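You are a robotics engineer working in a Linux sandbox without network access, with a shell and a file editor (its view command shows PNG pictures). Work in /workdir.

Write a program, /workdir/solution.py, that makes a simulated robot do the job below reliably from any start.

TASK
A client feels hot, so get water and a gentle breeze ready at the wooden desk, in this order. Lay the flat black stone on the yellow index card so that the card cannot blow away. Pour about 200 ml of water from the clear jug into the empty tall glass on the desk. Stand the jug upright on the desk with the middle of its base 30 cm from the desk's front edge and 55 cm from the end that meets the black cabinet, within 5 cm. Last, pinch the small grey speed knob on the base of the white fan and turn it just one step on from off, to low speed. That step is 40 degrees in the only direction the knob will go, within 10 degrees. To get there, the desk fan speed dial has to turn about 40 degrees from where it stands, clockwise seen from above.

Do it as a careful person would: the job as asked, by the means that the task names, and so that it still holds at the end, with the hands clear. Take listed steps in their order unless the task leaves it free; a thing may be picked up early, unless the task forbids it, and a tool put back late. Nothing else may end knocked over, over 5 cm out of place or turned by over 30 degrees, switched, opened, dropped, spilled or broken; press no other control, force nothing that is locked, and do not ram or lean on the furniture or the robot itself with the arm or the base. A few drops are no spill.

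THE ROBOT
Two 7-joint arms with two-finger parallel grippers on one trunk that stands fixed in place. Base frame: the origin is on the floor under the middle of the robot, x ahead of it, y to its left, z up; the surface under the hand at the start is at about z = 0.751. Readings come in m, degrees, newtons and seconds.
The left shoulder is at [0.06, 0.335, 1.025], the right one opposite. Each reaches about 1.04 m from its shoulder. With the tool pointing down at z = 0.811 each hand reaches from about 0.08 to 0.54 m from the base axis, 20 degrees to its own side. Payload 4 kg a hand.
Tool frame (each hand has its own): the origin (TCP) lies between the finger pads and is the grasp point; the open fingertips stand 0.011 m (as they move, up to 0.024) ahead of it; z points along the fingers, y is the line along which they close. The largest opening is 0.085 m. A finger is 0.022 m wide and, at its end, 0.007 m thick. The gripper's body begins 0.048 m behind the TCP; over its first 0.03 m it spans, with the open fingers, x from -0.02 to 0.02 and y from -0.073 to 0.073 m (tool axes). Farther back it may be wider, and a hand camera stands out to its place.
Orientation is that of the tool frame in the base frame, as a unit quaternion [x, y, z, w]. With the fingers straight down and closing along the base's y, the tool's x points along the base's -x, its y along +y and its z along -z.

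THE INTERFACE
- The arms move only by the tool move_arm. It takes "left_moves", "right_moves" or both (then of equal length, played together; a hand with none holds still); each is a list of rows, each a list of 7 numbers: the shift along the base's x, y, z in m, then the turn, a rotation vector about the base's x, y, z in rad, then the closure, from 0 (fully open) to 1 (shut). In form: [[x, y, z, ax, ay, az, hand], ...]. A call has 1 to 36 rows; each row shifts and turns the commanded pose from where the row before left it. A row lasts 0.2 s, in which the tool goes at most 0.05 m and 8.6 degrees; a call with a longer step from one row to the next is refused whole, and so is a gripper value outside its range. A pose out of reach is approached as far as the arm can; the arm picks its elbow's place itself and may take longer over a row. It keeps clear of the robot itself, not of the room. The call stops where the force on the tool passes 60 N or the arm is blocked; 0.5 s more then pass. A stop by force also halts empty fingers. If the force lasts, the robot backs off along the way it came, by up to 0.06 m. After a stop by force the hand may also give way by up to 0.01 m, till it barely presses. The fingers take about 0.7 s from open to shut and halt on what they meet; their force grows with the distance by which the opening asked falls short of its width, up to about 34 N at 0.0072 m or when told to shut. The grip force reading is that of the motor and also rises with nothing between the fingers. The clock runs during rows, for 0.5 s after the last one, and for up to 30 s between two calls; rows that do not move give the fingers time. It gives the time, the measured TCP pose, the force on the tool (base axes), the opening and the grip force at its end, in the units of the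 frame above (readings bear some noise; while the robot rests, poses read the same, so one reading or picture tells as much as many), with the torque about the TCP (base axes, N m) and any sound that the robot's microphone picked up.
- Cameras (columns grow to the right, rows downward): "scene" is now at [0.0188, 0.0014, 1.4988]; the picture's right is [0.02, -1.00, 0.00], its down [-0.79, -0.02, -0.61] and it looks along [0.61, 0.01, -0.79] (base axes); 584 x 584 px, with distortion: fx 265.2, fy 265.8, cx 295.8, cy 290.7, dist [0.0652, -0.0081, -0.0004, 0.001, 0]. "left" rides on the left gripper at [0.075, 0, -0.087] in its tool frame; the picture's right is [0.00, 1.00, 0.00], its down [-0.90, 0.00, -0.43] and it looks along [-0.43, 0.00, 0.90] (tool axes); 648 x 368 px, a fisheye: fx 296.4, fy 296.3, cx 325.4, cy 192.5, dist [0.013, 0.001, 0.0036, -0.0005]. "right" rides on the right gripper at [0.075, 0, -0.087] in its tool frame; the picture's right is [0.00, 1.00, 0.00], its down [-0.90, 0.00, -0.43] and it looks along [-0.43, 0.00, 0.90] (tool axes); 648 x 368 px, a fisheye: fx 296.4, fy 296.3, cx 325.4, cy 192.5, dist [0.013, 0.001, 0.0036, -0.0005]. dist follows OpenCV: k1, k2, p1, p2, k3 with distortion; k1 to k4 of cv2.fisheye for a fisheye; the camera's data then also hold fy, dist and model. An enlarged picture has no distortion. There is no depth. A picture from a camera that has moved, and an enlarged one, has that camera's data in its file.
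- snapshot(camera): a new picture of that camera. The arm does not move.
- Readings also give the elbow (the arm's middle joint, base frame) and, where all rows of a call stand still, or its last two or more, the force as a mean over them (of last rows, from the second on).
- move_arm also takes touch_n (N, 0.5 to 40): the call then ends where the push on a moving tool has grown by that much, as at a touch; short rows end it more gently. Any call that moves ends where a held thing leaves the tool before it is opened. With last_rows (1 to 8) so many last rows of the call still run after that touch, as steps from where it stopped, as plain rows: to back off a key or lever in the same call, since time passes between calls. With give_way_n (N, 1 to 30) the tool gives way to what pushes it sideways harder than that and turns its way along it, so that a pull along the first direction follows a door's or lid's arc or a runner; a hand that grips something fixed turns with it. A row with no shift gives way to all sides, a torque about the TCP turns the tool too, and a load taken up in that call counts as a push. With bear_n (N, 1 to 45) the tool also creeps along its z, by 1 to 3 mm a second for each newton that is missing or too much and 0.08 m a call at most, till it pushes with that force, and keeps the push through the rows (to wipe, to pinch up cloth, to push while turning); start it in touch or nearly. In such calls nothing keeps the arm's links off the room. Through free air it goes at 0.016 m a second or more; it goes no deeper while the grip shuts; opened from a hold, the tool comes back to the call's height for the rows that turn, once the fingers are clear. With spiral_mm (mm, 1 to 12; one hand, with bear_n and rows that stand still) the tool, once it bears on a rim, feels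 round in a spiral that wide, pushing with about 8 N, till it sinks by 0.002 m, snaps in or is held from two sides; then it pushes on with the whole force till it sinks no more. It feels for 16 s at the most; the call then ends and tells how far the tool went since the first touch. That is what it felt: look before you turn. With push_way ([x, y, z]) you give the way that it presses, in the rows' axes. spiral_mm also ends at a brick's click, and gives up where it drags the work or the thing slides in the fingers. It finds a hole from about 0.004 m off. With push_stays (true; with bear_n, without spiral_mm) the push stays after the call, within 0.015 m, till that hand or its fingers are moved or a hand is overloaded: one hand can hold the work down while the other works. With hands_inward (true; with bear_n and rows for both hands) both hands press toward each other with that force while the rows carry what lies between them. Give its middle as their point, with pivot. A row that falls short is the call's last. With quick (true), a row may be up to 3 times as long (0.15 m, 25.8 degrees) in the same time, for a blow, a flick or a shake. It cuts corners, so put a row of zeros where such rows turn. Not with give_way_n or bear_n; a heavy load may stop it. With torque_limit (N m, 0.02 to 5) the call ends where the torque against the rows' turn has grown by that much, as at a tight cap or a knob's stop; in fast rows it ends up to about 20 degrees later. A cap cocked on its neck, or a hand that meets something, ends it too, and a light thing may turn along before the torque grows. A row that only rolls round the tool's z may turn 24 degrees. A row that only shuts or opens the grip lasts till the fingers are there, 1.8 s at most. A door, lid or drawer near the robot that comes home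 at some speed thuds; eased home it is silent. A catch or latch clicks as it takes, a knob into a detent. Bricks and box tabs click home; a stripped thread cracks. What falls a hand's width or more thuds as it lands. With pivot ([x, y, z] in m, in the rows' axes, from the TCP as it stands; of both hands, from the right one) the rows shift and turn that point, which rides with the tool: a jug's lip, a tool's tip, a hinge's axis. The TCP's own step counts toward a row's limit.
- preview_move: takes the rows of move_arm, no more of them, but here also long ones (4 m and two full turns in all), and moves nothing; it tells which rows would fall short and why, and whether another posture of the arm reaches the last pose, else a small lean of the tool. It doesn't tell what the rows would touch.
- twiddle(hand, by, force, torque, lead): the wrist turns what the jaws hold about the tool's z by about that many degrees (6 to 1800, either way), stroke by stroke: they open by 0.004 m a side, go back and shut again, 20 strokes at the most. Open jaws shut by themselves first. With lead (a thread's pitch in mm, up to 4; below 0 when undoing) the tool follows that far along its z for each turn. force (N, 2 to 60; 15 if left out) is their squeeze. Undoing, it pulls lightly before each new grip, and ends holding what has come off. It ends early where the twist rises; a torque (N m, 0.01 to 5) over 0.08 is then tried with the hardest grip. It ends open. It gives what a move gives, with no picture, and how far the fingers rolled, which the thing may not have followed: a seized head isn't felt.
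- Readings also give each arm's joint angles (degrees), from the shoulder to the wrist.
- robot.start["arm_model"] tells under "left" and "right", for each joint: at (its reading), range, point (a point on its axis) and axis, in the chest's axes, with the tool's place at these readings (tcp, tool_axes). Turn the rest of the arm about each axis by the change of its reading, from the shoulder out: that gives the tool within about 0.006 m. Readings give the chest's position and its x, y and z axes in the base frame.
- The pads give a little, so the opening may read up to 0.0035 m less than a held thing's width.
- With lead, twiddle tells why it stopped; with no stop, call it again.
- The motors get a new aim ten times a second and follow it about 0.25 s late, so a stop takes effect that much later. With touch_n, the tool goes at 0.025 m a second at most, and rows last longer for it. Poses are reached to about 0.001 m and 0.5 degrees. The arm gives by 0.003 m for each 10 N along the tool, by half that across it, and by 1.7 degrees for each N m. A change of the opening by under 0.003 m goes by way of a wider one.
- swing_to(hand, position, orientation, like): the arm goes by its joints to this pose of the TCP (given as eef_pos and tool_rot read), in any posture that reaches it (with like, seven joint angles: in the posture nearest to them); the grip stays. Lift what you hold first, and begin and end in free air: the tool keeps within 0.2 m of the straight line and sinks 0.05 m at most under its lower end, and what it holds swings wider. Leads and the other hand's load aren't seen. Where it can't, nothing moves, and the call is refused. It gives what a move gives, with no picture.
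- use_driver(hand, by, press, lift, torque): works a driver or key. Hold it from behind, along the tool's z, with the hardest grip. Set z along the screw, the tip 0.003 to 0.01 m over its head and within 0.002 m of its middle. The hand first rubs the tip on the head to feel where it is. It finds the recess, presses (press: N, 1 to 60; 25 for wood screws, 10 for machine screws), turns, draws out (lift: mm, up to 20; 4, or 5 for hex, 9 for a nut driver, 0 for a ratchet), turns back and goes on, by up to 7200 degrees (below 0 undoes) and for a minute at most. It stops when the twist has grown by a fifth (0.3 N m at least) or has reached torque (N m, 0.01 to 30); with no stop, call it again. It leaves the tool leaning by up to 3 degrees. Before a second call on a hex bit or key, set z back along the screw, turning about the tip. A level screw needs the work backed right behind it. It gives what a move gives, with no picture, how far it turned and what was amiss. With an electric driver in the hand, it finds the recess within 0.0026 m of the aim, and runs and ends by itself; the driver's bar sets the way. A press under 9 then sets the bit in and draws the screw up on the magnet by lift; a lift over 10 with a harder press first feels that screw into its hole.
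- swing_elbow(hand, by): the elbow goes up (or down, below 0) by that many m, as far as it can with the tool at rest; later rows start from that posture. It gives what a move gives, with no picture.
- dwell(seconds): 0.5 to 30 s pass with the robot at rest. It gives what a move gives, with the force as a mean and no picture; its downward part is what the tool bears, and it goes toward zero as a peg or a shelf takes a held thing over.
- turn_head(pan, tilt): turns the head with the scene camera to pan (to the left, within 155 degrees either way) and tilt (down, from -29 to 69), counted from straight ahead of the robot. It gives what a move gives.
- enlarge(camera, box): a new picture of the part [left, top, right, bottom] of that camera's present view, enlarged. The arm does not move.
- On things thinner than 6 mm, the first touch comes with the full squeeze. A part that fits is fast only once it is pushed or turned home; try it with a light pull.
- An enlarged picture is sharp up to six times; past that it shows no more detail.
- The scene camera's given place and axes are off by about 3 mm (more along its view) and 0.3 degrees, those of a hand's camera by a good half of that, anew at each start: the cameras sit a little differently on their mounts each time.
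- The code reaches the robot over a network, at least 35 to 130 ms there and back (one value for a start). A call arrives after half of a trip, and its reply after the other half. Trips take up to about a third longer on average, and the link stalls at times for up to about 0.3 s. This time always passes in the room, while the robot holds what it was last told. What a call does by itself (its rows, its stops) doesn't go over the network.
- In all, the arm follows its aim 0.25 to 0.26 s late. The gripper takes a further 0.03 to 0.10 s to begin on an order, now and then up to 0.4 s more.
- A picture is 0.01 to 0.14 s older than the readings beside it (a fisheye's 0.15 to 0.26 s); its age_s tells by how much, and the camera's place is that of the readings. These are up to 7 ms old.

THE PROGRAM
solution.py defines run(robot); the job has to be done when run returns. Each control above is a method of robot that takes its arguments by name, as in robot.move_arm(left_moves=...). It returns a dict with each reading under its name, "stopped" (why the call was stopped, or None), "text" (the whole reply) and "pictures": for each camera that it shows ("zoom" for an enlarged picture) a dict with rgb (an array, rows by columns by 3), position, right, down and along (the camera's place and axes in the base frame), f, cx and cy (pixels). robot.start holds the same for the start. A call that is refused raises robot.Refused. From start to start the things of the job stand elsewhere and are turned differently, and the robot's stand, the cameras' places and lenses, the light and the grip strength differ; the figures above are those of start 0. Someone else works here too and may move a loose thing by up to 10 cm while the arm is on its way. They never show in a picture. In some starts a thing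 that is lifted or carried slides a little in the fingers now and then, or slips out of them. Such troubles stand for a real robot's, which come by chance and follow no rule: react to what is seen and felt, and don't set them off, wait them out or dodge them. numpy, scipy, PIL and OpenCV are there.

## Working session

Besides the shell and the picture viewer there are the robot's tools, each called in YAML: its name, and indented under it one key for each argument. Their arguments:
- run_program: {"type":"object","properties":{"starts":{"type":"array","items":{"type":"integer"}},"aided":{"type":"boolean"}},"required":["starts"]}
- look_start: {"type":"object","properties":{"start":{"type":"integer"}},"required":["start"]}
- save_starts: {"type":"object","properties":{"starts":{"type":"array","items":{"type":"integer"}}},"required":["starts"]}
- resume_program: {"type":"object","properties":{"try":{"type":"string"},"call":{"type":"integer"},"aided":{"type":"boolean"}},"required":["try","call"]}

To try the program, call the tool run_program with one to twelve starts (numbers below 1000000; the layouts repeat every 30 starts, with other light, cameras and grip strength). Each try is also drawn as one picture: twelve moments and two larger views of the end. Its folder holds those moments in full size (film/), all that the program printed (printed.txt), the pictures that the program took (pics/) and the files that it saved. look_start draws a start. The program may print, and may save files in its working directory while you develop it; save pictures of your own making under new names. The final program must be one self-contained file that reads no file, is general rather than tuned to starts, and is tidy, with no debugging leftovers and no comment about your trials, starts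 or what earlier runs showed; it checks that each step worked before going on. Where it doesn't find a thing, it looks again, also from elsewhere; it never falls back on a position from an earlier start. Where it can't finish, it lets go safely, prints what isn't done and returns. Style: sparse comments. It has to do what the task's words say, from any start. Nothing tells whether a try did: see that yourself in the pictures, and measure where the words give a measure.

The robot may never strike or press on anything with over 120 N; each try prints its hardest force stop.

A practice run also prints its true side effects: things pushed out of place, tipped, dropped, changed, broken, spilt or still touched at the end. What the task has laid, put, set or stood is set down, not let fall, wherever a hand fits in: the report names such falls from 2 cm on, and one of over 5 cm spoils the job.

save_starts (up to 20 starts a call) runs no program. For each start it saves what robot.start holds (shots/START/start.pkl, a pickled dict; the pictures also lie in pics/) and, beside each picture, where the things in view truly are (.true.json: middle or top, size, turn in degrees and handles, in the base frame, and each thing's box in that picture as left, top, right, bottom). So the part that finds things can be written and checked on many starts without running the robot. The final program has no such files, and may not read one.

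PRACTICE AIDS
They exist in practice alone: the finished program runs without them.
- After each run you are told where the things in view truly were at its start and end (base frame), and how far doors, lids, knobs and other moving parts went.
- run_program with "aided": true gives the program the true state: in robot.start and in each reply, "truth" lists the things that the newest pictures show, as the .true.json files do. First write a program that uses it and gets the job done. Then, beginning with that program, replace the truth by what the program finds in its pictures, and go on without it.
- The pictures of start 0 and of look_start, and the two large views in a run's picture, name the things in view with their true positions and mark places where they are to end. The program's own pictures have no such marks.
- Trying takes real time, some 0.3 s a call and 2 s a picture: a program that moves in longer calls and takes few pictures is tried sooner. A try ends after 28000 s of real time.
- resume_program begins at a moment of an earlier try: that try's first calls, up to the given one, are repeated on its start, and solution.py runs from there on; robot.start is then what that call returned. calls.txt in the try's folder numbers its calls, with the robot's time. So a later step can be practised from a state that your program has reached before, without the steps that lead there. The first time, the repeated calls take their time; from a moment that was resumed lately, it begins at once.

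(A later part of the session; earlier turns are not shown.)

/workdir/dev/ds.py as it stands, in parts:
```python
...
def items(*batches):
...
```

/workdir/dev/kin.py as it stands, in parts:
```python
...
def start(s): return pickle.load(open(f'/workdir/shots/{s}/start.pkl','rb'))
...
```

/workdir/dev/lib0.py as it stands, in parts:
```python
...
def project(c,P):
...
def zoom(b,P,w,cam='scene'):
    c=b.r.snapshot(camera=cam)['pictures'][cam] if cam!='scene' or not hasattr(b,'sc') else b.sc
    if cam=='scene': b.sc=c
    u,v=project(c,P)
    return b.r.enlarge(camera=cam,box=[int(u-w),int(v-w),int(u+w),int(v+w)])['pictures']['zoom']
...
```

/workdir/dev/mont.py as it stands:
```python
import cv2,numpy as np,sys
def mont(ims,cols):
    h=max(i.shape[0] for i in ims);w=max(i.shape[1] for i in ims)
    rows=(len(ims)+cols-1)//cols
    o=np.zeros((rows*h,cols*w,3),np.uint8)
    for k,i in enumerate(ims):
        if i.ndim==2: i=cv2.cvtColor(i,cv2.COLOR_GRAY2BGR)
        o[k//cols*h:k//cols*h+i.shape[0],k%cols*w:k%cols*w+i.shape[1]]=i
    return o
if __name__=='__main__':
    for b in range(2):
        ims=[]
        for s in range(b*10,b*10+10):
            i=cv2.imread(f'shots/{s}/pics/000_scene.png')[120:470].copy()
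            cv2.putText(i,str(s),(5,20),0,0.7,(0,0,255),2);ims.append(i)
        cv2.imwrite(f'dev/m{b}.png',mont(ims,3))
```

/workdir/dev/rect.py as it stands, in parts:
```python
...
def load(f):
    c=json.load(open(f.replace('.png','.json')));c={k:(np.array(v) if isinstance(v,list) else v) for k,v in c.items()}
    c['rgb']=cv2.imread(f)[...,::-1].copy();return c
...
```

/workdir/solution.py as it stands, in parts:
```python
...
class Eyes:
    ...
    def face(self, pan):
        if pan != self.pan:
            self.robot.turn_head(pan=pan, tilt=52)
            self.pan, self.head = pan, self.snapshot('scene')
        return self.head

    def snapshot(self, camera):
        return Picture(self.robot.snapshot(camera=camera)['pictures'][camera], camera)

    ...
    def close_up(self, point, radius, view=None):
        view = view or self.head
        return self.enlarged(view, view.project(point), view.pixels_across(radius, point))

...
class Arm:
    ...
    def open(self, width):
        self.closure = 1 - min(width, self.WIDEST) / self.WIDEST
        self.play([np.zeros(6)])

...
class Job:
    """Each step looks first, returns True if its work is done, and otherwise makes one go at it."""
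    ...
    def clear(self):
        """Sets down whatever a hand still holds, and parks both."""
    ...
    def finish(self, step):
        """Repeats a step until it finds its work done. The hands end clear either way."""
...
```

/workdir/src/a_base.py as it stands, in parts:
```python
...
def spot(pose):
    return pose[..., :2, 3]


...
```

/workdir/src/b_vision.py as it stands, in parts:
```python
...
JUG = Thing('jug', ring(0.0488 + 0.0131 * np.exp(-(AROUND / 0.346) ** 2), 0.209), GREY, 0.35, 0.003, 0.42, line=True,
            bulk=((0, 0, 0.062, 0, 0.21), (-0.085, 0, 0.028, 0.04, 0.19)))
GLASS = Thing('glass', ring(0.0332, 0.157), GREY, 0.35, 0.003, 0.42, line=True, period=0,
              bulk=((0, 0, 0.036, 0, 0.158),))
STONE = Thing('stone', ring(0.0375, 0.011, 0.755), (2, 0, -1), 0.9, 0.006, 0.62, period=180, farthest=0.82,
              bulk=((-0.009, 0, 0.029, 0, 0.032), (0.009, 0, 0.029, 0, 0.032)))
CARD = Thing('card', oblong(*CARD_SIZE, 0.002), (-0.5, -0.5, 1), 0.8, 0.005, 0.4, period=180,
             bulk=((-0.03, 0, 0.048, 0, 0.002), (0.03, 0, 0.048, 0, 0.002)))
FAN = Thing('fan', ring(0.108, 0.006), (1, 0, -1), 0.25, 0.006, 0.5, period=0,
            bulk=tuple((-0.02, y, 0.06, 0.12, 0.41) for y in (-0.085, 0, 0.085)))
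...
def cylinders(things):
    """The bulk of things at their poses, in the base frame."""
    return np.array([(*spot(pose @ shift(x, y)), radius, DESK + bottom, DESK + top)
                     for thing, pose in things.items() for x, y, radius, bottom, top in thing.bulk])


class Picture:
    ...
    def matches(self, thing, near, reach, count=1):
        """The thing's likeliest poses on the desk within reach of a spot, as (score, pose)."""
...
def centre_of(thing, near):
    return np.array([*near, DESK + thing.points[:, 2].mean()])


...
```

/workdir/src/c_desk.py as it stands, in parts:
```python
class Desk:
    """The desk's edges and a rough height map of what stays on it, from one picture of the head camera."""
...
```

```bash
cd /workdir; cat dev/build.sh; cat dev/v2.py; cat dev/truth.py; ls dev; ls runs/009_start36 runs/009_start36/pics 2>&1 | head -20; for d in runs/*; do n=$(ls $d/pics 2>/dev/null | wc -l); [ $n -gt 0 ] && echo $d $n; done | head -50; ls shots/0 shots/0/pics
```

```text
#!/bin/bash
cd /workdir
cat src/*.py > solution.py
[ "$1" = dev ] && cat dev/footer.py >> solution.py
python -m py_compile solution.py && wc -l solution.py
import sys,time,glob,pickle,json
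sys.path.insert(0,'/workdir/dev')
from rect import load
from mont import mont
for _f in sorted(glob.glob('/workdir/src/*.py')): exec(compile(open(_f).read(),_f,'exec'))
np.set_printoptions(precision=4,suppress=True,linewidth=170)
NAMES={'jug':'water jug','glass':'tall glass','stone':'spa stone','card':'index card','knob':'desk fan speed dial','fan':'desk fan speed dial'}
def pic(f): return Picture(load(f),'x')
def truth_of(run):
    L=pickle.load(open(run+'/log.pkl','rb'))
    return {t['name']:t for t in [o for n,k,o,w,c in L if n=='snapshot'][0]['truth']}
def true_pose(T,o):
    t=T[NAMES[o.name]]
    P=standing(*t['centre'][:2],t.get('yaw',0))
    if o.name=='jug': P=P@shift(-0.023)@turn('z',180)
    if o.name=='fan': P=P@shift(0.07)
    return P
def draw(pic,o,P,im=None,col=(0,0,255)):
    if im is None: im=np.clip(pic.data['rgb'][...,::-1]*1.3,0,255).astype(np.uint8).copy()
    for u in pic.project(carried(P,o.points)): cv2.circle(im,(int(round(u[0]*8)),int(round(u[1]*8))),10,col,-1,cv2.LINE_AA,3)
    return im
def tool_of(o,h):
    P=shift(*o[h+'_eef_pos']);P[:3,:3]=Rotation.from_quat(o[h+'_tool_rot']).as_matrix();return P
import json,sys
def truth(s):
    d={}
    for c in ('scene','left','right'):
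        for t in json.load(open(f'/workdir/shots/{s}/pics/000_{c}.true.json'))['things']: d.setdefault(t['name'],t)
    return d
if __name__=='__main__':
    import collections
    names=collections.Counter()
    for s in range(20):
        d=truth(s)
        names.update(d.keys())
        o=f'{s:2d} '
        for n in ['spa stone','index card','water jug','tall glass','desk fan speed dial','desk fan vanes','desk']:
            t=d.get(n)
            if t is None: o+=' none';continue
            c=t.get('centre',t.get('top'))
            o+=f" | {c[0]:.3f} {c[1]:.3f} "+(f"{t['yaw']:.0f}" if 'yaw' in t else f'{c[2]}')
        print(o)
    print(names)
    for s in range(20):
        d=truth(s)
        print(s,[d[n]['size'] for n in ['spa stone','index card','water jug','tall glass']],d['desk']['top'][2],d['desk']['size'],d['desk fan vanes']['axis'],d['water jug']['handles'])
__pycache__
a.png
b.png
build.sh
cal.py
chk.py
com.py
d1.py
d2.py
d3.py
d4.py
d5.py
ds.py
e1.py
e2.py
fin.py
footer.py
g.py
inhand.py
jumps.py
kin.py
lg.py
lib0.py
m0.png
m1.png
mm.py
mock.py
mock0.py
mont.py
pourfit.py
rect.py
rims.py
slip.py
st2.py
st3.py
stone.py
t2.py
t3.py
tm.py
tq.py
truth.py
up.py
v1.py
v2.py
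ls: cannot access 'runs/009_start36/pics': No such file or directory
runs/009_start36:
calls.txt
film.png
log.pkl
printed.txt
solution.py
runs/002_start11 1
runs/004_start5 1
runs/008_start11 1
shots/0:
pics
start.pkl

shots/0/pics:
000_left.json
000_left.png
000_left.true.json
000_right.json
000_right.png
000_right.true.json
000_scene.json
000_scene.png
000_scene.true.json
```

```bash
cd /workdir; cat > dev/probe.py <<'E'


import pickle
def run(robot):
    job = Job(robot)
    job.finish(job.survey)
    pickle.dump(dict(desk=vars(job.desk), things={k.name: v for k, v in job.things.items()}, eye=job.eyes.head.eye,
                     overview=job.eyes.overview().data, start={k: v for k, v in robot.start.items() if k != 'pictures'}),
                open('survey.pkl', 'wb'))
E
cat src/*.py dev/probe.py > solution.py; python -m py_compile solution.py
```

```text
(no output)
```

run_program:
  starts: [340152,36,42]
  aided: true

```text
start 340152: the program ran to its end; ended at 22 s after 18 calls; force stops 0; side effects: none; picture: runs/018_start340152/film.png
truly, at the start (base frame, m): spa stone middle [0.355, 0.35, 0.761], turned -94.0 degrees; index card middle [0.633, 0.212, 0.752], turned -48.0 degrees; water jug middle [0.587, 0.017, 0.856], turned 138.0 degrees; tall glass middle [0.384, -0.369, 0.83], turned 74.0 degrees; desk top [0.72, 0.297, 0.751], turned -90.0 degrees; desk fan speed dial middle [0.765, -0.26, 0.798], turned to 0.0 degrees (shut 0.0, open 120.0)
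truly, at the end (base frame, m): spa stone middle [0.355, 0.35, 0.761], turned -94.0 degrees; index card middle [0.633, 0.212, 0.752], turned -48.0 degrees; water jug middle [0.587, 0.017, 0.856], turned 138.0 degrees; tall glass middle [0.384, -0.369, 0.83], turned 74.0 degrees; desk top [0.72, 0.297, 0.751], turned -90.0 degrees; desk fan speed dial middle [0.765, -0.26, 0.798], turned to 0.0 degrees (shut 0.0, open 120.0)
truly, parts that move: desk fan speed dial turns from 0 (shut) to 120 (open) degrees: 0 at the start, 0 to 0 on the way, 0 at the end

start 36: the program ran to its end; ended at 22 s after 18 calls; force stops 0; side effects: none; picture: runs/018_start36/film.png
truly, at the start (base frame, m): spa stone middle [0.366, -0.026, 0.761], turned 146.0 degrees; index card middle [0.598, 0.009, 0.752], turned -95.0 degrees; water jug middle [0.944, 0.061, 0.856], turned 8.0 degrees; tall glass middle [0.298, -0.194, 0.83], turned -74.0 degrees; desk top [0.77, 0.297, 0.751], turned -90.0 degrees; desk fan speed dial middle [0.815, -0.26, 0.798], turned to 0.0 degrees (shut 0.0, open 120.0)
truly, at the end (base frame, m): spa stone middle [0.366, -0.026, 0.761], turned 146.0 degrees; index card middle [0.598, 0.009, 0.752], turned -95.0 degrees; water jug middle [0.944, 0.061, 0.856], turned 8.0 degrees; tall glass middle [0.298, -0.194, 0.83], turned -74.0 degrees; desk top [0.77, 0.297, 0.751], turned -90.0 degrees; desk fan speed dial middle [0.815, -0.26, 0.798], turned to 0.0 degrees (shut 0.0, open 120.0)
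truly, parts that move: desk fan speed dial turns from 0 (shut) to 120 (open) degrees: 0 at the start, 0 to 0 on the way, 0 at the end

start 42: the program ran to its end; ended at 22 s after 19 calls; force stops 0; side effects: none; picture: runs/018_start42/film.png
truly, at the start (base frame, m): spa stone middle [0.355, 0.35, 0.761], turned -94.0 degrees; index card middle [0.633, 0.212, 0.752], turned -48.0 degrees; water jug middle [0.587, 0.017, 0.856], turned 138.0 degrees; tall glass middle [0.384, -0.369, 0.83], turned 74.0 degrees; desk top [0.72, 0.297, 0.751], turned -90.0 degrees; desk fan speed dial middle [0.765, -0.26, 0.798], turned to 0.0 degrees (shut 0.0, open 120.0); tissue middle [0.56, -0.335, 0.805]; desk fan vanes middle [0.793, -0.26, 1.016], turned to 0.0 degrees (shut 0.0, open 180.0); open tissue box middle [0.555, -0.335, 0.786], turned -87.0 degrees; glass coaster middle [0.54, -0.15, 0.755], turned -90.0 degrees
truly, at the end (base frame, m): spa stone middle [0.355, 0.35, 0.761], turned -94.0 degrees; index card middle [0.633, 0.212, 0.752], turned -48.0 degrees; water jug middle [0.587, 0.017, 0.856], turned 138.0 degrees; tall glass middle [0.384, -0.369, 0.83], turned 74.0 degrees; desk top [0.72, 0.297, 0.751], turned -90.0 degrees; desk fan speed dial middle [0.765, -0.26, 0.798], turned to 0.0 degrees (shut 0.0, open 120.0)
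truly, parts that move: desk fan speed dial turns from 0 (shut) to 120 (open) degrees: 0 at the start, 0 to 0 on the way, 0 at the end; desk fan vanes turns from 0 (shut) to 180 (open) degrees: 0 at the start, 0 to 0 on the way, 0 at the end
```

```bash
cd /workdir; bash dev/build.sh; mkdir -p surveys; for s in 340152 36 42; do cp runs/018_start$s/survey.pkl surveys/$s.pkl; done; ls runs | tail -5; cat > dev/sv.py <<'E'
from v2 import *
def survey(n):
    S=pickle.load(open(f'/workdir/surveys/{n}.pkl','rb'));d=Desk.__new__(Desk);vars(d).update(S['desk']);S['D']=d
    S['T']={o:S['things'][o.name] for o in (JUG,GLASS,STONE,CARD,FAN)}
    return S
if __name__=='__main__':
    ims=[]
    for n in sys.argv[1:]:
        S=survey(n);d=S['D']
        im=np.zeros(d.gaps.shape[:2]+(3,),np.uint8)+230
        for k,c in enumerate([(200,200,120),(120,200,120),(60,180,230),(40,90,230),(160,0,160)]): im[d.gaps[...,k]==0]=c
        im=cv2.resize(im,None,fx=3,fy=3,interpolation=cv2.INTER_NEAREST)
        for x,y,r,b,t in cylinders(S['T']): cv2.circle(im,(int((y-d.LOW[1])/d.CELL*3),int((x-d.LOW[0])/d.CELL*3)),int(r/d.CELL*3),(0,0,0),1)
        im=im[::-1,::-1][100:,200:]
        o=cv2.resize(S['overview']['rgb'][...,::-1],(im.shape[0],)*2)
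        ims.append(np.hstack([im,o]));print(n,{k.name:spot(v) for k,v in S['T'].items()},d.front,d.back,d.end)
    cv2.imwrite('/workdir/dev/a.png',np.vstack(ims))
E
cd dev; python sv.py 340152 42
```

```text
1190 solution.py
016_start592085
016_start875860
018_start340152
018_start36
018_start42
340152 {'jug': array([ 0.6056, -0.003 ]), 'glass': array([0.8246, 0.3932]), 'stone': array([0.3535, 0.3422]), 'card': array([0.6338, 0.2073]), 'fan': array([ 0.8344, -0.2647])} 0.2050000000000001 1.0000000000000009 -0.5079999999999998
42 {'jug': array([ 0.6014, -0.0026]), 'glass': array([ 0.3833, -0.3718]), 'stone': array([0.351 , 0.3409]), 'card': array([0.6294, 0.2057]), 'fan': array([ 0.8296, -0.2653])} 0.2000000000000001 0.9950000000000008 -0.5079999999999998
```

View /workdir/dev/a.png

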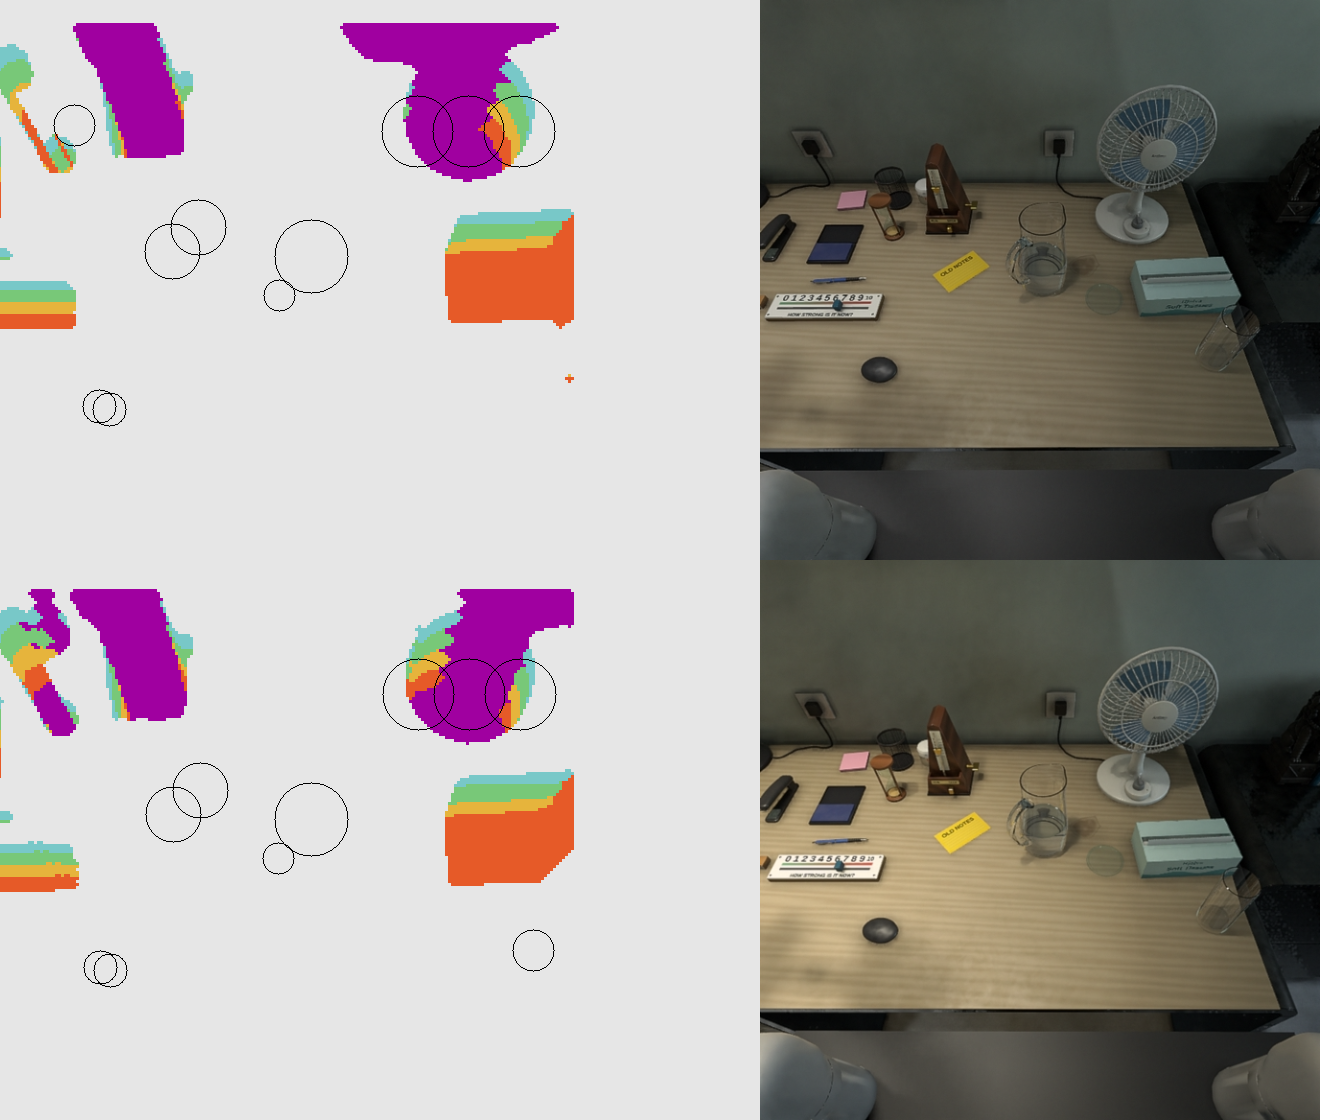

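```bash
cd /workdir; ls runs/018_start340152/pics runs/018_start42/pics; cat runs/018_start340152/calls.txt; cd dev; cat > g2.py <<'E'
from sv import *
for n in sys.argv[1:]:
    S=survey(n);p=Picture(S['overview'],'scene')
    th=GLASS
    middle, reach = np.array([(0.16 + th.farthest) / 2, 0]), np.array([(th.farthest - 0.16) / 2, 0.52])
    print(n,[(round(float(s),2),spot(P).round(3)) for s,P in p.matches(th,middle,reach,5)])
    for f in sorted(glob.glob(f'/workdir/runs/018_start{n}/pics/*zoom.png')):
        q=pic(f)
        for near in ((0.8246,0.3932),(0.384,-0.369)):
            u=q.project(centre_of(th,near))
            if (abs(u-q.light.shape[0]/2)<40).all(): print(f[-14:],near,[(round(float(s),2),spot(P).round(3)) for s,P in q.matches(th,np.array(near),0.04)])
E
python g2.py 340152 42
```

```text
runs/018_start340152/pics:
000_left.json
000_left.png
000_right.json
000_right.png
000_scene.json
000_scene.png
008_scene.json
008_scene.png
009_zoom.json
009_zoom.png
010_zoom.json
010_zoom.png
011_zoom.json
011_zoom.png
012_zoom.json
012_zoom.png
013_zoom.json
013_zoom.png
014_zoom.json
014_zoom.png
015_zoom.json
015_zoom.png
016_zoom.json
016_zoom.png
017_zoom.json
017_zoom.png
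018_zoom.json
018_zoom.png
020_zoom.json
020_zoom.png
021_zoom.json
021_zoom.png

runs/018_start42/pics:
000_left.json
000_left.png
000_right.json
000_right.png
000_scene.json
000_scene.png
008_scene.json
008_scene.png
009_zoom.json
009_zoom.png
010_zoom.json
010_zoom.png
011_zoom.json
011_zoom.png
012_zoom.json
012_zoom.png
013_zoom.json
013_zoom.png
014_zoom.json
014_zoom.png
015_zoom.json
015_zoom.png
016_zoom.json
016_zoom.png
017_zoom.json
017_zoom.png
019_zoom.json
019_zoom.png
020_zoom.json
020_zoom.png
021_zoom.json
021_zoom.png
022_zoom.json
022_zoom.png
1 1.0 s move_arm
2 7.2 s swing_to
3 8.2 s move_arm
4 15.0 s swing_to
5 16.1 s turn_head
6 16.2 s snapshot
7 16.3 s enlarge
8 17.3 s enlarge
9 17.5 s enlarge
10 18.8 s enlarge
11 18.9 s enlarge
12 19.9 s enlarge
13 20.1 s enlarge
14 21.1 s enlarge
15 21.2 s enlarge
16 21.3 s enlarge
17 21.7 s enlarge
18 21.8 s enlarge
340152 [(0.55, array([0.826, 0.395])), (0.42, array([ 0.386, -0.372])), (0.34, array([0.647, 0.198])), (0.33, array([0.727, 0.35 ])), (0.31, array([0.698, 0.231]))]
s/012_zoom.png (0.8246, 0.3932) [(0.43, array([0.825, 0.393]))]
42 [(0.4, array([0.819, 0.391])), (0.37, array([ 0.384, -0.371])), (0.25, array([0.644, 0.197])), (0.23, array([ 0.769, -0.094])), (0.22, array([0.721, 0.348]))]
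s/012_zoom.png (0.8246, 0.3932) [(0.4, array([0.818, 0.39 ]))]
s/013_zoom.png (0.384, -0.369) [(0.56, array([ 0.383, -0.372]))]
```

```bash
cd /workdir; python dev/mm.py dev/a.png 3 runs/018_start42/pics/012_zoom.png runs/018_start42/pics/013_zoom.png runs/018_start36/pics/012_zoom.png runs/018_start340152/pics/012_zoom.png runs/018_start340152/pics/010_zoom.png runs/018_start36/pics/010_zoom.png; cat dev/mm.py dev/rect.py | head -40
```

```text
import sys,cv2;sys.path.insert(0,'/workdir/dev')
from mont import mont
out,cols=sys.argv[1],int(sys.argv[2])
ims=[]
for f in sys.argv[3:]:
    i=cv2.imread(f);cv2.putText(i,'/'.join(f.split('/')[-3::2]),(5,15),0,0.5,(0,0,255),1);ims.append(i)
cv2.imwrite(out,mont(ims,cols))
import sys,json;sys.path.insert(0,'/workdir/dev')
from lib0 import *
from mont import mont
def load(f):
    c=json.load(open(f.replace('.png','.json')));c={k:(np.array(v) if isinstance(v,list) else v) for k,v in c.items()}
    c['rgb']=cv2.imread(f)[...,::-1].copy();return c
def rect(c,o,ex,ey,xr,yr,res,grid=0.01,gain=1.6):
    xs=np.arange(xr[0],xr[1],res);ys=np.arange(yr[1],yr[0],-res)
    X,Y=np.meshgrid(xs,ys)
    P=np.asarray(o)+X[...,None]*np.asarray(ex)+Y[...,None]*np.asarray(ey)
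    uv=project(c,P).astype(np.float32)
    im=cv2.remap(c['rgb'][...,::-1].copy(),uv[...,0],uv[...,1],cv2.INTER_CUBIC)
    im=np.clip(im*gain,0,255).astype(np.uint8)
    if grid:
        for x in np.arange(np.ceil(xr[0]/grid),xr[1]/grid):
            for y in np.arange(np.ceil(yr[0]/grid),yr[1]/grid):
                p=(int(round((x*grid-xr[0])/res)),int(round((yr[1]-y*grid)/res)))
                cv2.circle(im,p,2 if x%5==0 and y%5==0 else 1,(0,0,255) if x==0 or y==0 else (0,255,255),-1)
    return im
if __name__=='__main__':
    d=np.array([np.cos(np.radians(-66.3)),np.sin(np.radians(-66.3)),0]);n=np.array([-d[1],d[0],0])
    o=np.array([0.827,0.084,0.751])
    a=load('runs/004_start5/pics/005_zoom.png');b=load('runs/004_start5/pics/036_zoom.png')
    ims=[rect(c,o,d,[0,0,1],(-0.11,0.11),(-0.02,0.23),0.00035) for c in (a,b)]
    ims+=[rect(a,o+[0,0,0.209],d,n,(-0.11,0.11),(-0.08,0.08),0.00035)]
    cv2.imwrite('dev/a.png',mont(ims,3))
```

View /workdir/dev/a.png

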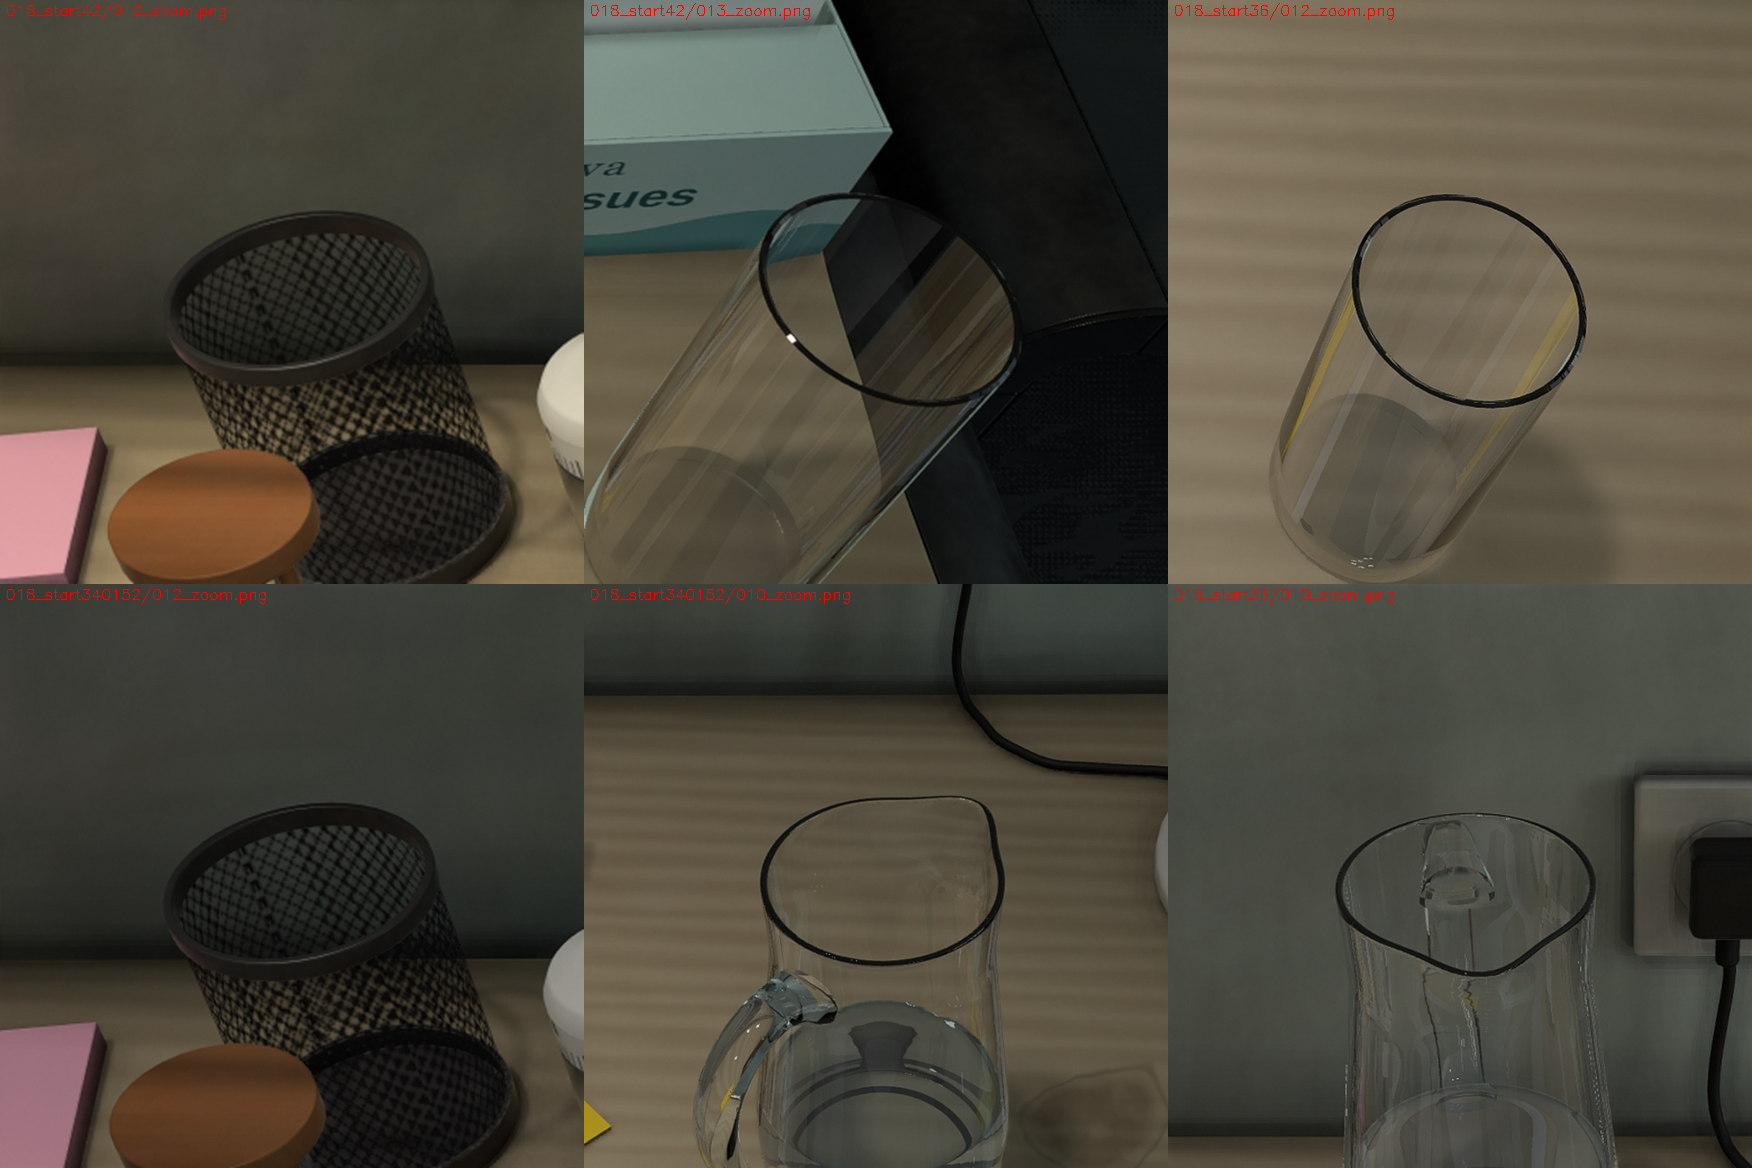

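```bash
cd /workdir; cat > dev/probe2.py <<'E'


import pickle
def run(robot):
    job = Job(robot)
    job.clear()
    eyes = job.eyes
    eyes.face(0)
    truth = robot.snapshot(camera='scene').get('truth')
    over = eyes.overview()
    out = []
    def pack(d):
        d = dict(d); d['rgb'] = cv2.imencode('.png', d['rgb'])[1]; return d
    for thing in (JUG, GLASS, STONE, CARD, FAN):
        middle, reach = np.array([(0.16 + thing.farthest) / 2, 0]), np.array([(thing.farthest - 0.16) / 2, 0.52])
        for s, guess in over.matches(thing, middle, reach, 4 if thing.line else 3):
            radius = 0.04 + norm(thing.points[:, :2], axis=1).max() + 0.02
            p = eyes.close_up(centre_of(thing, spot(guess)), radius)
            out.append((thing.name, s, guess, pack(p.data)))
    pickle.dump(dict(cands=out, eye=eyes.head.eye, overview=pack(over.data), head=pack(eyes.head.data), truth=truth,
                     start={k: v for k, v in robot.start.items() if k != 'pictures'}), open('cands.pkl', 'wb'))
E
cat src/*.py dev/probe2.py > solution.py; python -m py_compile solution.py; python - <<'E'
import random
random.seed(19)
print([340152]+[random.randrange(1000,33000)*30+l for l in [0,1,2,3,4,5,6,7,8,9,10]])
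print([random.randrange(1000,33000)*30+l for l in [11,12,13,14,15,16,17,18,19,12,4,12]])
E
```

```text
[340152, 695640, 72511, 801572, 910203, 541624, 148625, 532806, 226117, 416858, 371289, 550210]
[314441, 604782, 175753, 614894, 286665, 135856, 286037, 434898, 351829, 981582, 293344, 850362]
```

run_program:
  starts: [340152,695640,72511,801572,910203,541624,148625,532806,226117,416858,371289,550210]
  aided: true

```text
start 340152: the program ran to its end; ended at 22 s after 25 calls; force stops 0; side effects: none; picture: runs/019_start340152/film.png
truly, at the start (base frame, m): spa stone middle [0.355, 0.35, 0.761], turned -94.0 degrees; index card middle [0.633, 0.212, 0.752], turned -48.0 degrees; water jug middle [0.587, 0.017, 0.856], turned 138.0 degrees; tall glass middle [0.384, -0.369, 0.83], turned 74.0 degrees; desk top [0.72, 0.297, 0.751], turned -90.0 degrees; desk fan speed dial middle [0.765, -0.26, 0.798], turned to 0.0 degrees (shut 0.0, open 120.0)
truly, at the end (base frame, m): spa stone middle [0.355, 0.35, 0.761], turned -94.0 degrees; index card middle [0.633, 0.212, 0.752], turned -48.0 degrees; water jug middle [0.587, 0.017, 0.856], turned 138.0 degrees; tall glass middle [0.384, -0.369, 0.83], turned 74.0 degrees; desk top [0.72, 0.297, 0.751], turned -90.0 degrees; desk fan speed dial middle [0.765, -0.26, 0.798], turned to 0.0 degrees (shut 0.0, open 120.0)
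truly, parts that move: desk fan speed dial turns from 0 (shut) to 120 (open) degrees: 0 at the start, 0 to 0 on the way, 0 at the end

start 695640: the program ran to its end; ended at 24 s after 25 calls; force stops 0; side effects: none; picture: runs/019_start695640/film.png
truly, at the start (base frame, m): spa stone middle [0.297, 0.341, 0.761], turned -54.0 degrees; index card middle [0.651, 0.24, 0.752], turned 118.0 degrees; water jug middle [0.797, 0.054, 0.856], turned 171.0 degrees; tall glass middle [0.293, 0.024, 0.83], turned 56.0 degrees; desk top [0.72, 0.297, 0.751], turned -90.0 degrees; desk fan speed dial middle [0.765, -0.26, 0.798], turned to 0.0 degrees (shut 0.0, open 120.0); glass coaster middle [0.54, -0.15, 0.755], turned -90.0 degrees
truly, at the end (base frame, m): spa stone middle [0.297, 0.341, 0.761], turned -54.0 degrees; index card middle [0.651, 0.24, 0.752], turned 118.0 degrees; water jug middle [0.797, 0.054, 0.856], turned 171.0 degrees; tall glass middle [0.293, 0.024, 0.83], turned 56.0 degrees; desk top [0.72, 0.297, 0.751], turned -90.0 degrees; desk fan speed dial middle [0.765, -0.26, 0.798], turned to 0.0 degrees (shut 0.0, open 120.0)
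truly, parts that move: desk fan speed dial turns from 0 (shut) to 120 (open) degrees: 0 at the start, 0 to 0 on the way, 0 at the end

start 72511: the program ran to its end; ended at 23 s after 25 calls; force stops 0; side effects: none; picture: runs/019_start72511/film.png
truly, at the start (base frame, m): spa stone middle [0.393, 0.172, 0.761], turned 93.0 degrees; index card middle [0.585, 0.235, 0.752], turned 66.0 degrees; water jug middle [0.928, 0.091, 0.856], turned 172.0 degrees; tall glass middle [0.432, -0.087, 0.83], turned -45.0 degrees; desk top [0.77, 0.347, 0.751], turned -90.0 degrees; desk fan speed dial middle [0.815, -0.21, 0.798], turned to 0.0 degrees (shut 0.0, open 120.0); tissue middle [0.61, -0.285, 0.805]; glass coaster middle [0.59, -0.1, 0.755], turned -90.0 degrees; open tissue box middle [0.605, -0.285, 0.786], turned -87.0 degrees; desk fan vanes middle [0.843, -0.21, 1.016], turned to 0.0 degrees (shut 0.0, open 180.0)
truly, at the end (base frame, m): spa stone middle [0.393, 0.172, 0.761], turned 93.0 degrees; index card middle [0.585, 0.235, 0.752], turned 66.0 degrees; water jug middle [0.928, 0.091, 0.856], turned 172.0 degrees; tall glass middle [0.432, -0.087, 0.83], turned -45.0 degrees; desk top [0.77, 0.347, 0.751], turned -90.0 degrees; desk fan speed dial middle [0.815, -0.21, 0.798], turned to 0.0 degrees (shut 0.0, open 120.0)
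truly, parts that move: desk fan speed dial turns from 0 (shut) to 120 (open) degrees: 0 at the start, 0 to 0 on the way, 0 at the end; desk fan vanes turns from 0 (shut) to 180 (open) degrees: 0 at the start, 0 to 0 on the way, 0 at the end

start 801572: the program ran to its end; ended at 22 s after 25 calls; force stops 0; side effects: none; picture: runs/019_start801572/film.png
truly, at the start (base frame, m): spa stone middle [0.38, 0.057, 0.761], turned 10.0 degrees; index card middle [0.726, 0.174, 0.752], turned -83.0 degrees; water jug middle [0.764, -0.047, 0.856], turned -179.0 degrees; tall glass middle [0.293, -0.137, 0.83], turned -34.0 degrees; desk top [0.77, 0.247, 0.751], turned -90.0 degrees; desk fan speed dial middle [0.815, -0.31, 0.798], turned to 0.0 degrees (shut 0.0, open 120.0); glass coaster middle [0.59, -0.2, 0.755], turned -90.0 degrees; tissue middle [0.61, -0.385, 0.805]; open tissue box middle [0.605, -0.385, 0.786], turned -87.0 degrees
truly, at the end (base frame, m): spa stone middle [0.38, 0.057, 0.761], turned 10.0 degrees; index card middle [0.726, 0.174, 0.752], turned -83.0 degrees; water jug middle [0.764, -0.047, 0.856], turned -179.0 degrees; tall glass middle [0.293, -0.137, 0.83], turned -34.0 degrees; desk top [0.77, 0.247, 0.751], turned -90.0 degrees; desk fan speed dial middle [0.815, -0.31, 0.798], turned to 0.0 degrees (shut 0.0, open 120.0)
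truly, parts that move: desk fan speed dial turns from 0 (shut) to 120 (open) degrees: 0 at the start, 0 to 0 on the way, 0 at the end

start 910203: the program ran to its end; ended at 22 s after 25 calls; force stops 0; side effects: none; picture: runs/019_start910203/film.png
truly, at the start (base frame, m): spa stone middle [0.399, 0.259, 0.761], turned 55.0 degrees; index card middle [0.463, 0.053, 0.752], turned -179.0 degrees; water jug middle [0.617, 0.12, 0.856], turned -87.0 degrees; tall glass middle [0.301, -0.241, 0.83], turned -180.0 degrees; desk top [0.72, 0.297, 0.751], turned -90.0 degrees; desk fan speed dial middle [0.765, -0.26, 0.798], turned to 0.0 degrees (shut 0.0, open 120.0); tissue middle [0.56, -0.335, 0.805]; glass coaster middle [0.54, -0.15, 0.755], turned -90.0 degrees; desk fan vanes middle [0.793, -0.26, 1.016], turned to 0.0 degrees (shut 0.0, open 180.0); open tissue box middle [0.555, -0.335, 0.786], turned -87.0 degrees; metronome weight middle [0.782, 0.27, 0.898], slid to -0.0 (shut -0.03, open 0.028)
truly, at the end (base frame, m): spa stone middle [0.399, 0.259, 0.761], turned 55.0 degrees; index card middle [0.463, 0.053, 0.752], turned -179.0 degrees; water jug middle [0.617, 0.12, 0.856], turned -87.0 degrees; tall glass middle [0.301, -0.241, 0.83], turned -180.0 degrees; desk top [0.72, 0.297, 0.751], turned -90.0 degrees; desk fan speed dial middle [0.765, -0.26, 0.798], turned to 0.0 degrees (shut 0.0, open 120.0)
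truly, parts that move: desk fan speed dial turns from 0 (shut) to 120 (open) degrees: 0 at the start, 0 to 0 on the way, 0 at the end; desk fan vanes turns from 0 (shut) to 180 (open) degrees: 0 at the start, 0 to 0 on the way, 0 at the end; metronome weight slides from -30 (shut) to 28 (open) mm: -0 at the start, -0 to -0 on the way, -0 at the end

start 541624: the program ran to its end; ended at 22 s after 25 calls; force stops 0; side effects: none; picture: runs/019_start541624/film.png
truly, at the start (base frame, m): spa stone middle [0.337, 0.251, 0.761], turned -172.0 degrees; index card middle [0.57, -0.018, 0.752], turned -82.0 degrees; water jug middle [0.928, 0.061, 0.856], turned -19.0 degrees; tall glass middle [0.401, -0.326, 0.83], turned -117.0 degrees; desk top [0.72, 0.247, 0.751], turned -90.0 degrees; desk fan speed dial middle [0.765, -0.31, 0.798], turned to 0.0 degrees (shut 0.0, open 120.0)
truly, at the end (base frame, m): spa stone middle [0.337, 0.251, 0.761], turned -172.0 degrees; index card middle [0.57, -0.018, 0.752], turned -82.0 degrees; water jug middle [0.928, 0.061, 0.856], turned -19.0 degrees; tall glass middle [0.401, -0.326, 0.83], turned -117.0 degrees; desk top [0.72, 0.247, 0.751], turned -90.0 degrees; desk fan speed dial middle [0.765, -0.31, 0.798], turned to 0.0 degrees (shut 0.0, open 120.0)
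truly, parts that move: desk fan speed dial turns from 0 (shut) to 120 (open) degrees: 0 at the start, 0 to 0 on the way, 0 at the end

start 148625: the program ran to its end; ended at 23 s after 25 calls; force stops 0; side effects: none; picture: runs/019_start148625/film.png
truly, at the start (base frame, m): spa stone middle [0.384, 0.115, 0.761], turned -50.0 degrees; index card middle [0.521, 0.303, 0.752], turned -24.0 degrees; water jug middle [0.827, 0.084, 0.856], turned -66.0 degrees; tall glass middle [0.336, -0.225, 0.83], turned 101.0 degrees; desk top [0.72, 0.297, 0.751], turned -90.0 degrees; desk fan speed dial middle [0.765, -0.26, 0.798], turned to 0.0 degrees (shut 0.0, open 120.0)
truly, at the end (base frame, m): spa stone middle [0.384, 0.115, 0.761], turned -50.0 degrees; index card middle [0.521, 0.303, 0.752], turned -24.0 degrees; water jug middle [0.827, 0.084, 0.856], turned -66.0 degrees; tall glass middle [0.336, -0.225, 0.83], turned 101.0 degrees; desk top [0.72, 0.297, 0.751], turned -90.0 degrees; desk fan speed dial middle [0.765, -0.26, 0.798], turned to 0.0 degrees (shut 0.0, open 120.0)
truly, parts that move: desk fan speed dial turns from 0 (shut) to 120 (open) degrees: 0 at the start, 0 to 0 on the way, 0 at the end

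start 532806: the program ran to its end; ended at 21 s after 25 calls; force stops 0; side effects: none; picture: runs/019_start532806/film.png
truly, at the start (base frame, m): spa stone middle [0.366, -0.026, 0.761], turned 146.0 degrees; index card middle [0.598, 0.009, 0.752], turned -95.0 degrees; water jug middle [0.944, 0.062, 0.856], turned 8.0 degrees; tall glass middle [0.298, -0.194, 0.83], turned -74.0 degrees; desk top [0.77, 0.297, 0.751], turned -90.0 degrees; desk fan speed dial middle [0.815, -0.26, 0.798], turned to 0.0 degrees (shut 0.0, open 120.0); tissue middle [0.61, -0.335, 0.805]; open tissue box middle [0.605, -0.335, 0.786], turned -87.0 degrees; glass coaster middle [0.59, -0.15, 0.755], turned -90.0 degrees
truly, at the end (base frame, m): spa stone middle [0.366, -0.026, 0.761], turned 146.0 degrees; index card middle [0.598, 0.009, 0.752], turned -95.0 degrees; water jug middle [0.944, 0.062, 0.856], turned 8.0 degrees; tall glass middle [0.298, -0.194, 0.83], turned -74.0 degrees; desk top [0.77, 0.297, 0.751], turned -90.0 degrees; desk fan speed dial middle [0.815, -0.26, 0.798], turned to 0.0 degrees (shut 0.0, open 120.0)
truly, parts that move: desk fan speed dial turns from 0 (shut) to 120 (open) degrees: 0 at the start, 0 to 0 on the way, 0 at the end

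start 226117: the program ran to its end; ended at 22 s after 25 calls; force stops 0; side effects: none; picture: runs/019_start226117/film.png
truly, at the start (base frame, m): spa stone middle [0.456, -0.017, 0.761], turned 151.0 degrees; index card middle [0.506, 0.21, 0.752], turned 169.0 degrees; water jug middle [0.703, 0.048, 0.856], turned -95.0 degrees; tall glass middle [0.333, -0.29, 0.83], turned 179.0 degrees; desk top [0.72, 0.297, 0.751], turned -90.0 degrees; desk fan speed dial middle [0.765, -0.26, 0.798], turned to 0.0 degrees (shut 0.0, open 120.0); tissue middle [0.56, -0.335, 0.805]; desk fan vanes middle [0.793, -0.26, 1.016], turned to 0.0 degrees (shut 0.0, open 180.0); open tissue box middle [0.555, -0.335, 0.786], turned -87.0 degrees; glass coaster middle [0.54, -0.15, 0.755], turned -90.0 degrees; metronome weight middle [0.782, 0.27, 0.898], slid to -0.0 (shut -0.03, open 0.028)
truly, at the end (base frame, m): spa stone middle [0.456, -0.017, 0.761], turned 151.0 degrees; index card middle [0.506, 0.21, 0.752], turned 169.0 degrees; water jug middle [0.703, 0.048, 0.856], turned -95.0 degrees; tall glass middle [0.333, -0.29, 0.83], turned 179.0 degrees; desk top [0.72, 0.297, 0.751], turned -90.0 degrees; desk fan speed dial middle [0.765, -0.26, 0.798], turned to 0.0 degrees (shut 0.0, open 120.0)
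truly, parts that move: desk fan speed dial turns from 0 (shut) to 120 (open) degrees: 0 at the start, 0 to 0 on the way, 0 at the end; desk fan vanes turns from 0 (shut) to 180 (open) degrees: 0 at the start, 0 to 0 on the way, 0 at the end; metronome weight slides from -30 (shut) to 28 (open) mm: -0 at the start, -0 to -0 on the way, -0 at the end

start 416858: the program ran to its end; ended at 23 s after 25 calls; force stops 0; side effects: none; picture: runs/019_start416858/film.png
truly, at the start (base frame, m): spa stone middle [0.329, 0.258, 0.761], turned -39.0 degrees; index card middle [0.553, 0.237, 0.752], turned 158.0 degrees; water jug middle [0.815, 0.053, 0.856], turned 102.0 degrees; tall glass middle [0.299, 0.009, 0.83], turned 78.0 degrees; desk top [0.72, 0.347, 0.751], turned -90.0 degrees; desk fan speed dial middle [0.765, -0.21, 0.798], turned to 0.0 degrees (shut 0.0, open 120.0); tissue middle [0.56, -0.285, 0.805]; desk fan vanes middle [0.793, -0.21, 1.016], turned to 0.0 degrees (shut 0.0, open 180.0); glass coaster middle [0.54, -0.1, 0.755], turned -90.0 degrees; open tissue box middle [0.555, -0.285, 0.786], turned -87.0 degrees
truly, at the end (base frame, m): spa stone middle [0.329, 0.258, 0.761], turned -39.0 degrees; index card middle [0.553, 0.237, 0.752], turned 158.0 degrees; water jug middle [0.815, 0.053, 0.856], turned 102.0 degrees; tall glass middle [0.299, 0.009, 0.83], turned 78.0 degrees; desk top [0.72, 0.347, 0.751], turned -90.0 degrees; desk fan speed dial middle [0.765, -0.21, 0.798], turned to 0.0 degrees (shut 0.0, open 120.0)
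truly, parts that move: desk fan speed dial turns from 0 (shut) to 120 (open) degrees: 0 at the start, 0 to 0 on the way, 0 at the end; desk fan vanes turns from 0 (shut) to 180 (open) degrees: 0 at the start, 0 to 0 on the way, 0 at the end

start 371289: the program ran to its end; ended at 22 s after 25 calls; force stops 0; side effects: none; picture: runs/019_start371289/film.png
truly, at the start (base frame, m): spa stone middle [0.407, 0.276, 0.761], turned 65.0 degrees; index card middle [0.677, 0.222, 0.752], turned 146.0 degrees; water jug middle [0.758, 0.047, 0.856], turned -14.0 degrees; tall glass middle [0.315, 0.007, 0.83], turned 98.0 degrees; desk top [0.77, 0.297, 0.751], turned -90.0 degrees; desk fan speed dial middle [0.815, -0.26, 0.798], turned to 0.0 degrees (shut 0.0, open 120.0)
truly, at the end (base frame, m): spa stone middle [0.407, 0.276, 0.761], turned 65.0 degrees; index card middle [0.677, 0.222, 0.752], turned 146.0 degrees; water jug middle [0.758, 0.047, 0.856], turned -14.0 degrees; tall glass middle [0.315, 0.007, 0.83], turned 98.0 degrees; desk top [0.77, 0.297, 0.751], turned -90.0 degrees; desk fan speed dial middle [0.815, -0.26, 0.798], turned to 0.0 degrees (shut 0.0, open 120.0)
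truly, parts that move: desk fan speed dial turns from 0 (shut) to 120 (open) degrees: 0 at the start, 0 to 0 on the way, 0 at the end

start 550210: the program ran to its end; ended at 22 s after 25 calls; force stops 0; side effects: none; picture: runs/019_start550210/film.png
truly, at the start (base frame, m): spa stone middle [0.295, 0.103, 0.761], turned -106.0 degrees; index card middle [0.629, 0.232, 0.752], turned 21.0 degrees; water jug middle [0.756, 0.001, 0.856], turned 0.0 degrees; tall glass middle [0.258, -0.212, 0.83], turned 161.0 degrees; desk top [0.72, 0.297, 0.751], turned -90.0 degrees; desk fan speed dial middle [0.765, -0.26, 0.798], turned to 0.0 degrees (shut 0.0, open 120.0); metronome weight middle [0.782, 0.27, 0.898], slid to -0.0 (shut -0.03, open 0.028)
truly, at the end (base frame, m): spa stone middle [0.295, 0.103, 0.761], turned -106.0 degrees; index card middle [0.629, 0.232, 0.752], turned 21.0 degrees; water jug middle [0.756, 0.001, 0.856], turned 0.0 degrees; tall glass middle [0.258, -0.212, 0.83], turned 161.0 degrees; desk top [0.72, 0.297, 0.751], turned -90.0 degrees; desk fan speed dial middle [0.765, -0.26, 0.798], turned to 0.0 degrees (shut 0.0, open 120.0)
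truly, parts that move: desk fan speed dial turns from 0 (shut) to 120 (open) degrees: 0 at the start, 0 to 0 on the way, 0 at the end; metronome weight slides from -30 (shut) to 28 (open) mm: -0 at the start, -0 to -0 on the way, -0 at the end
```

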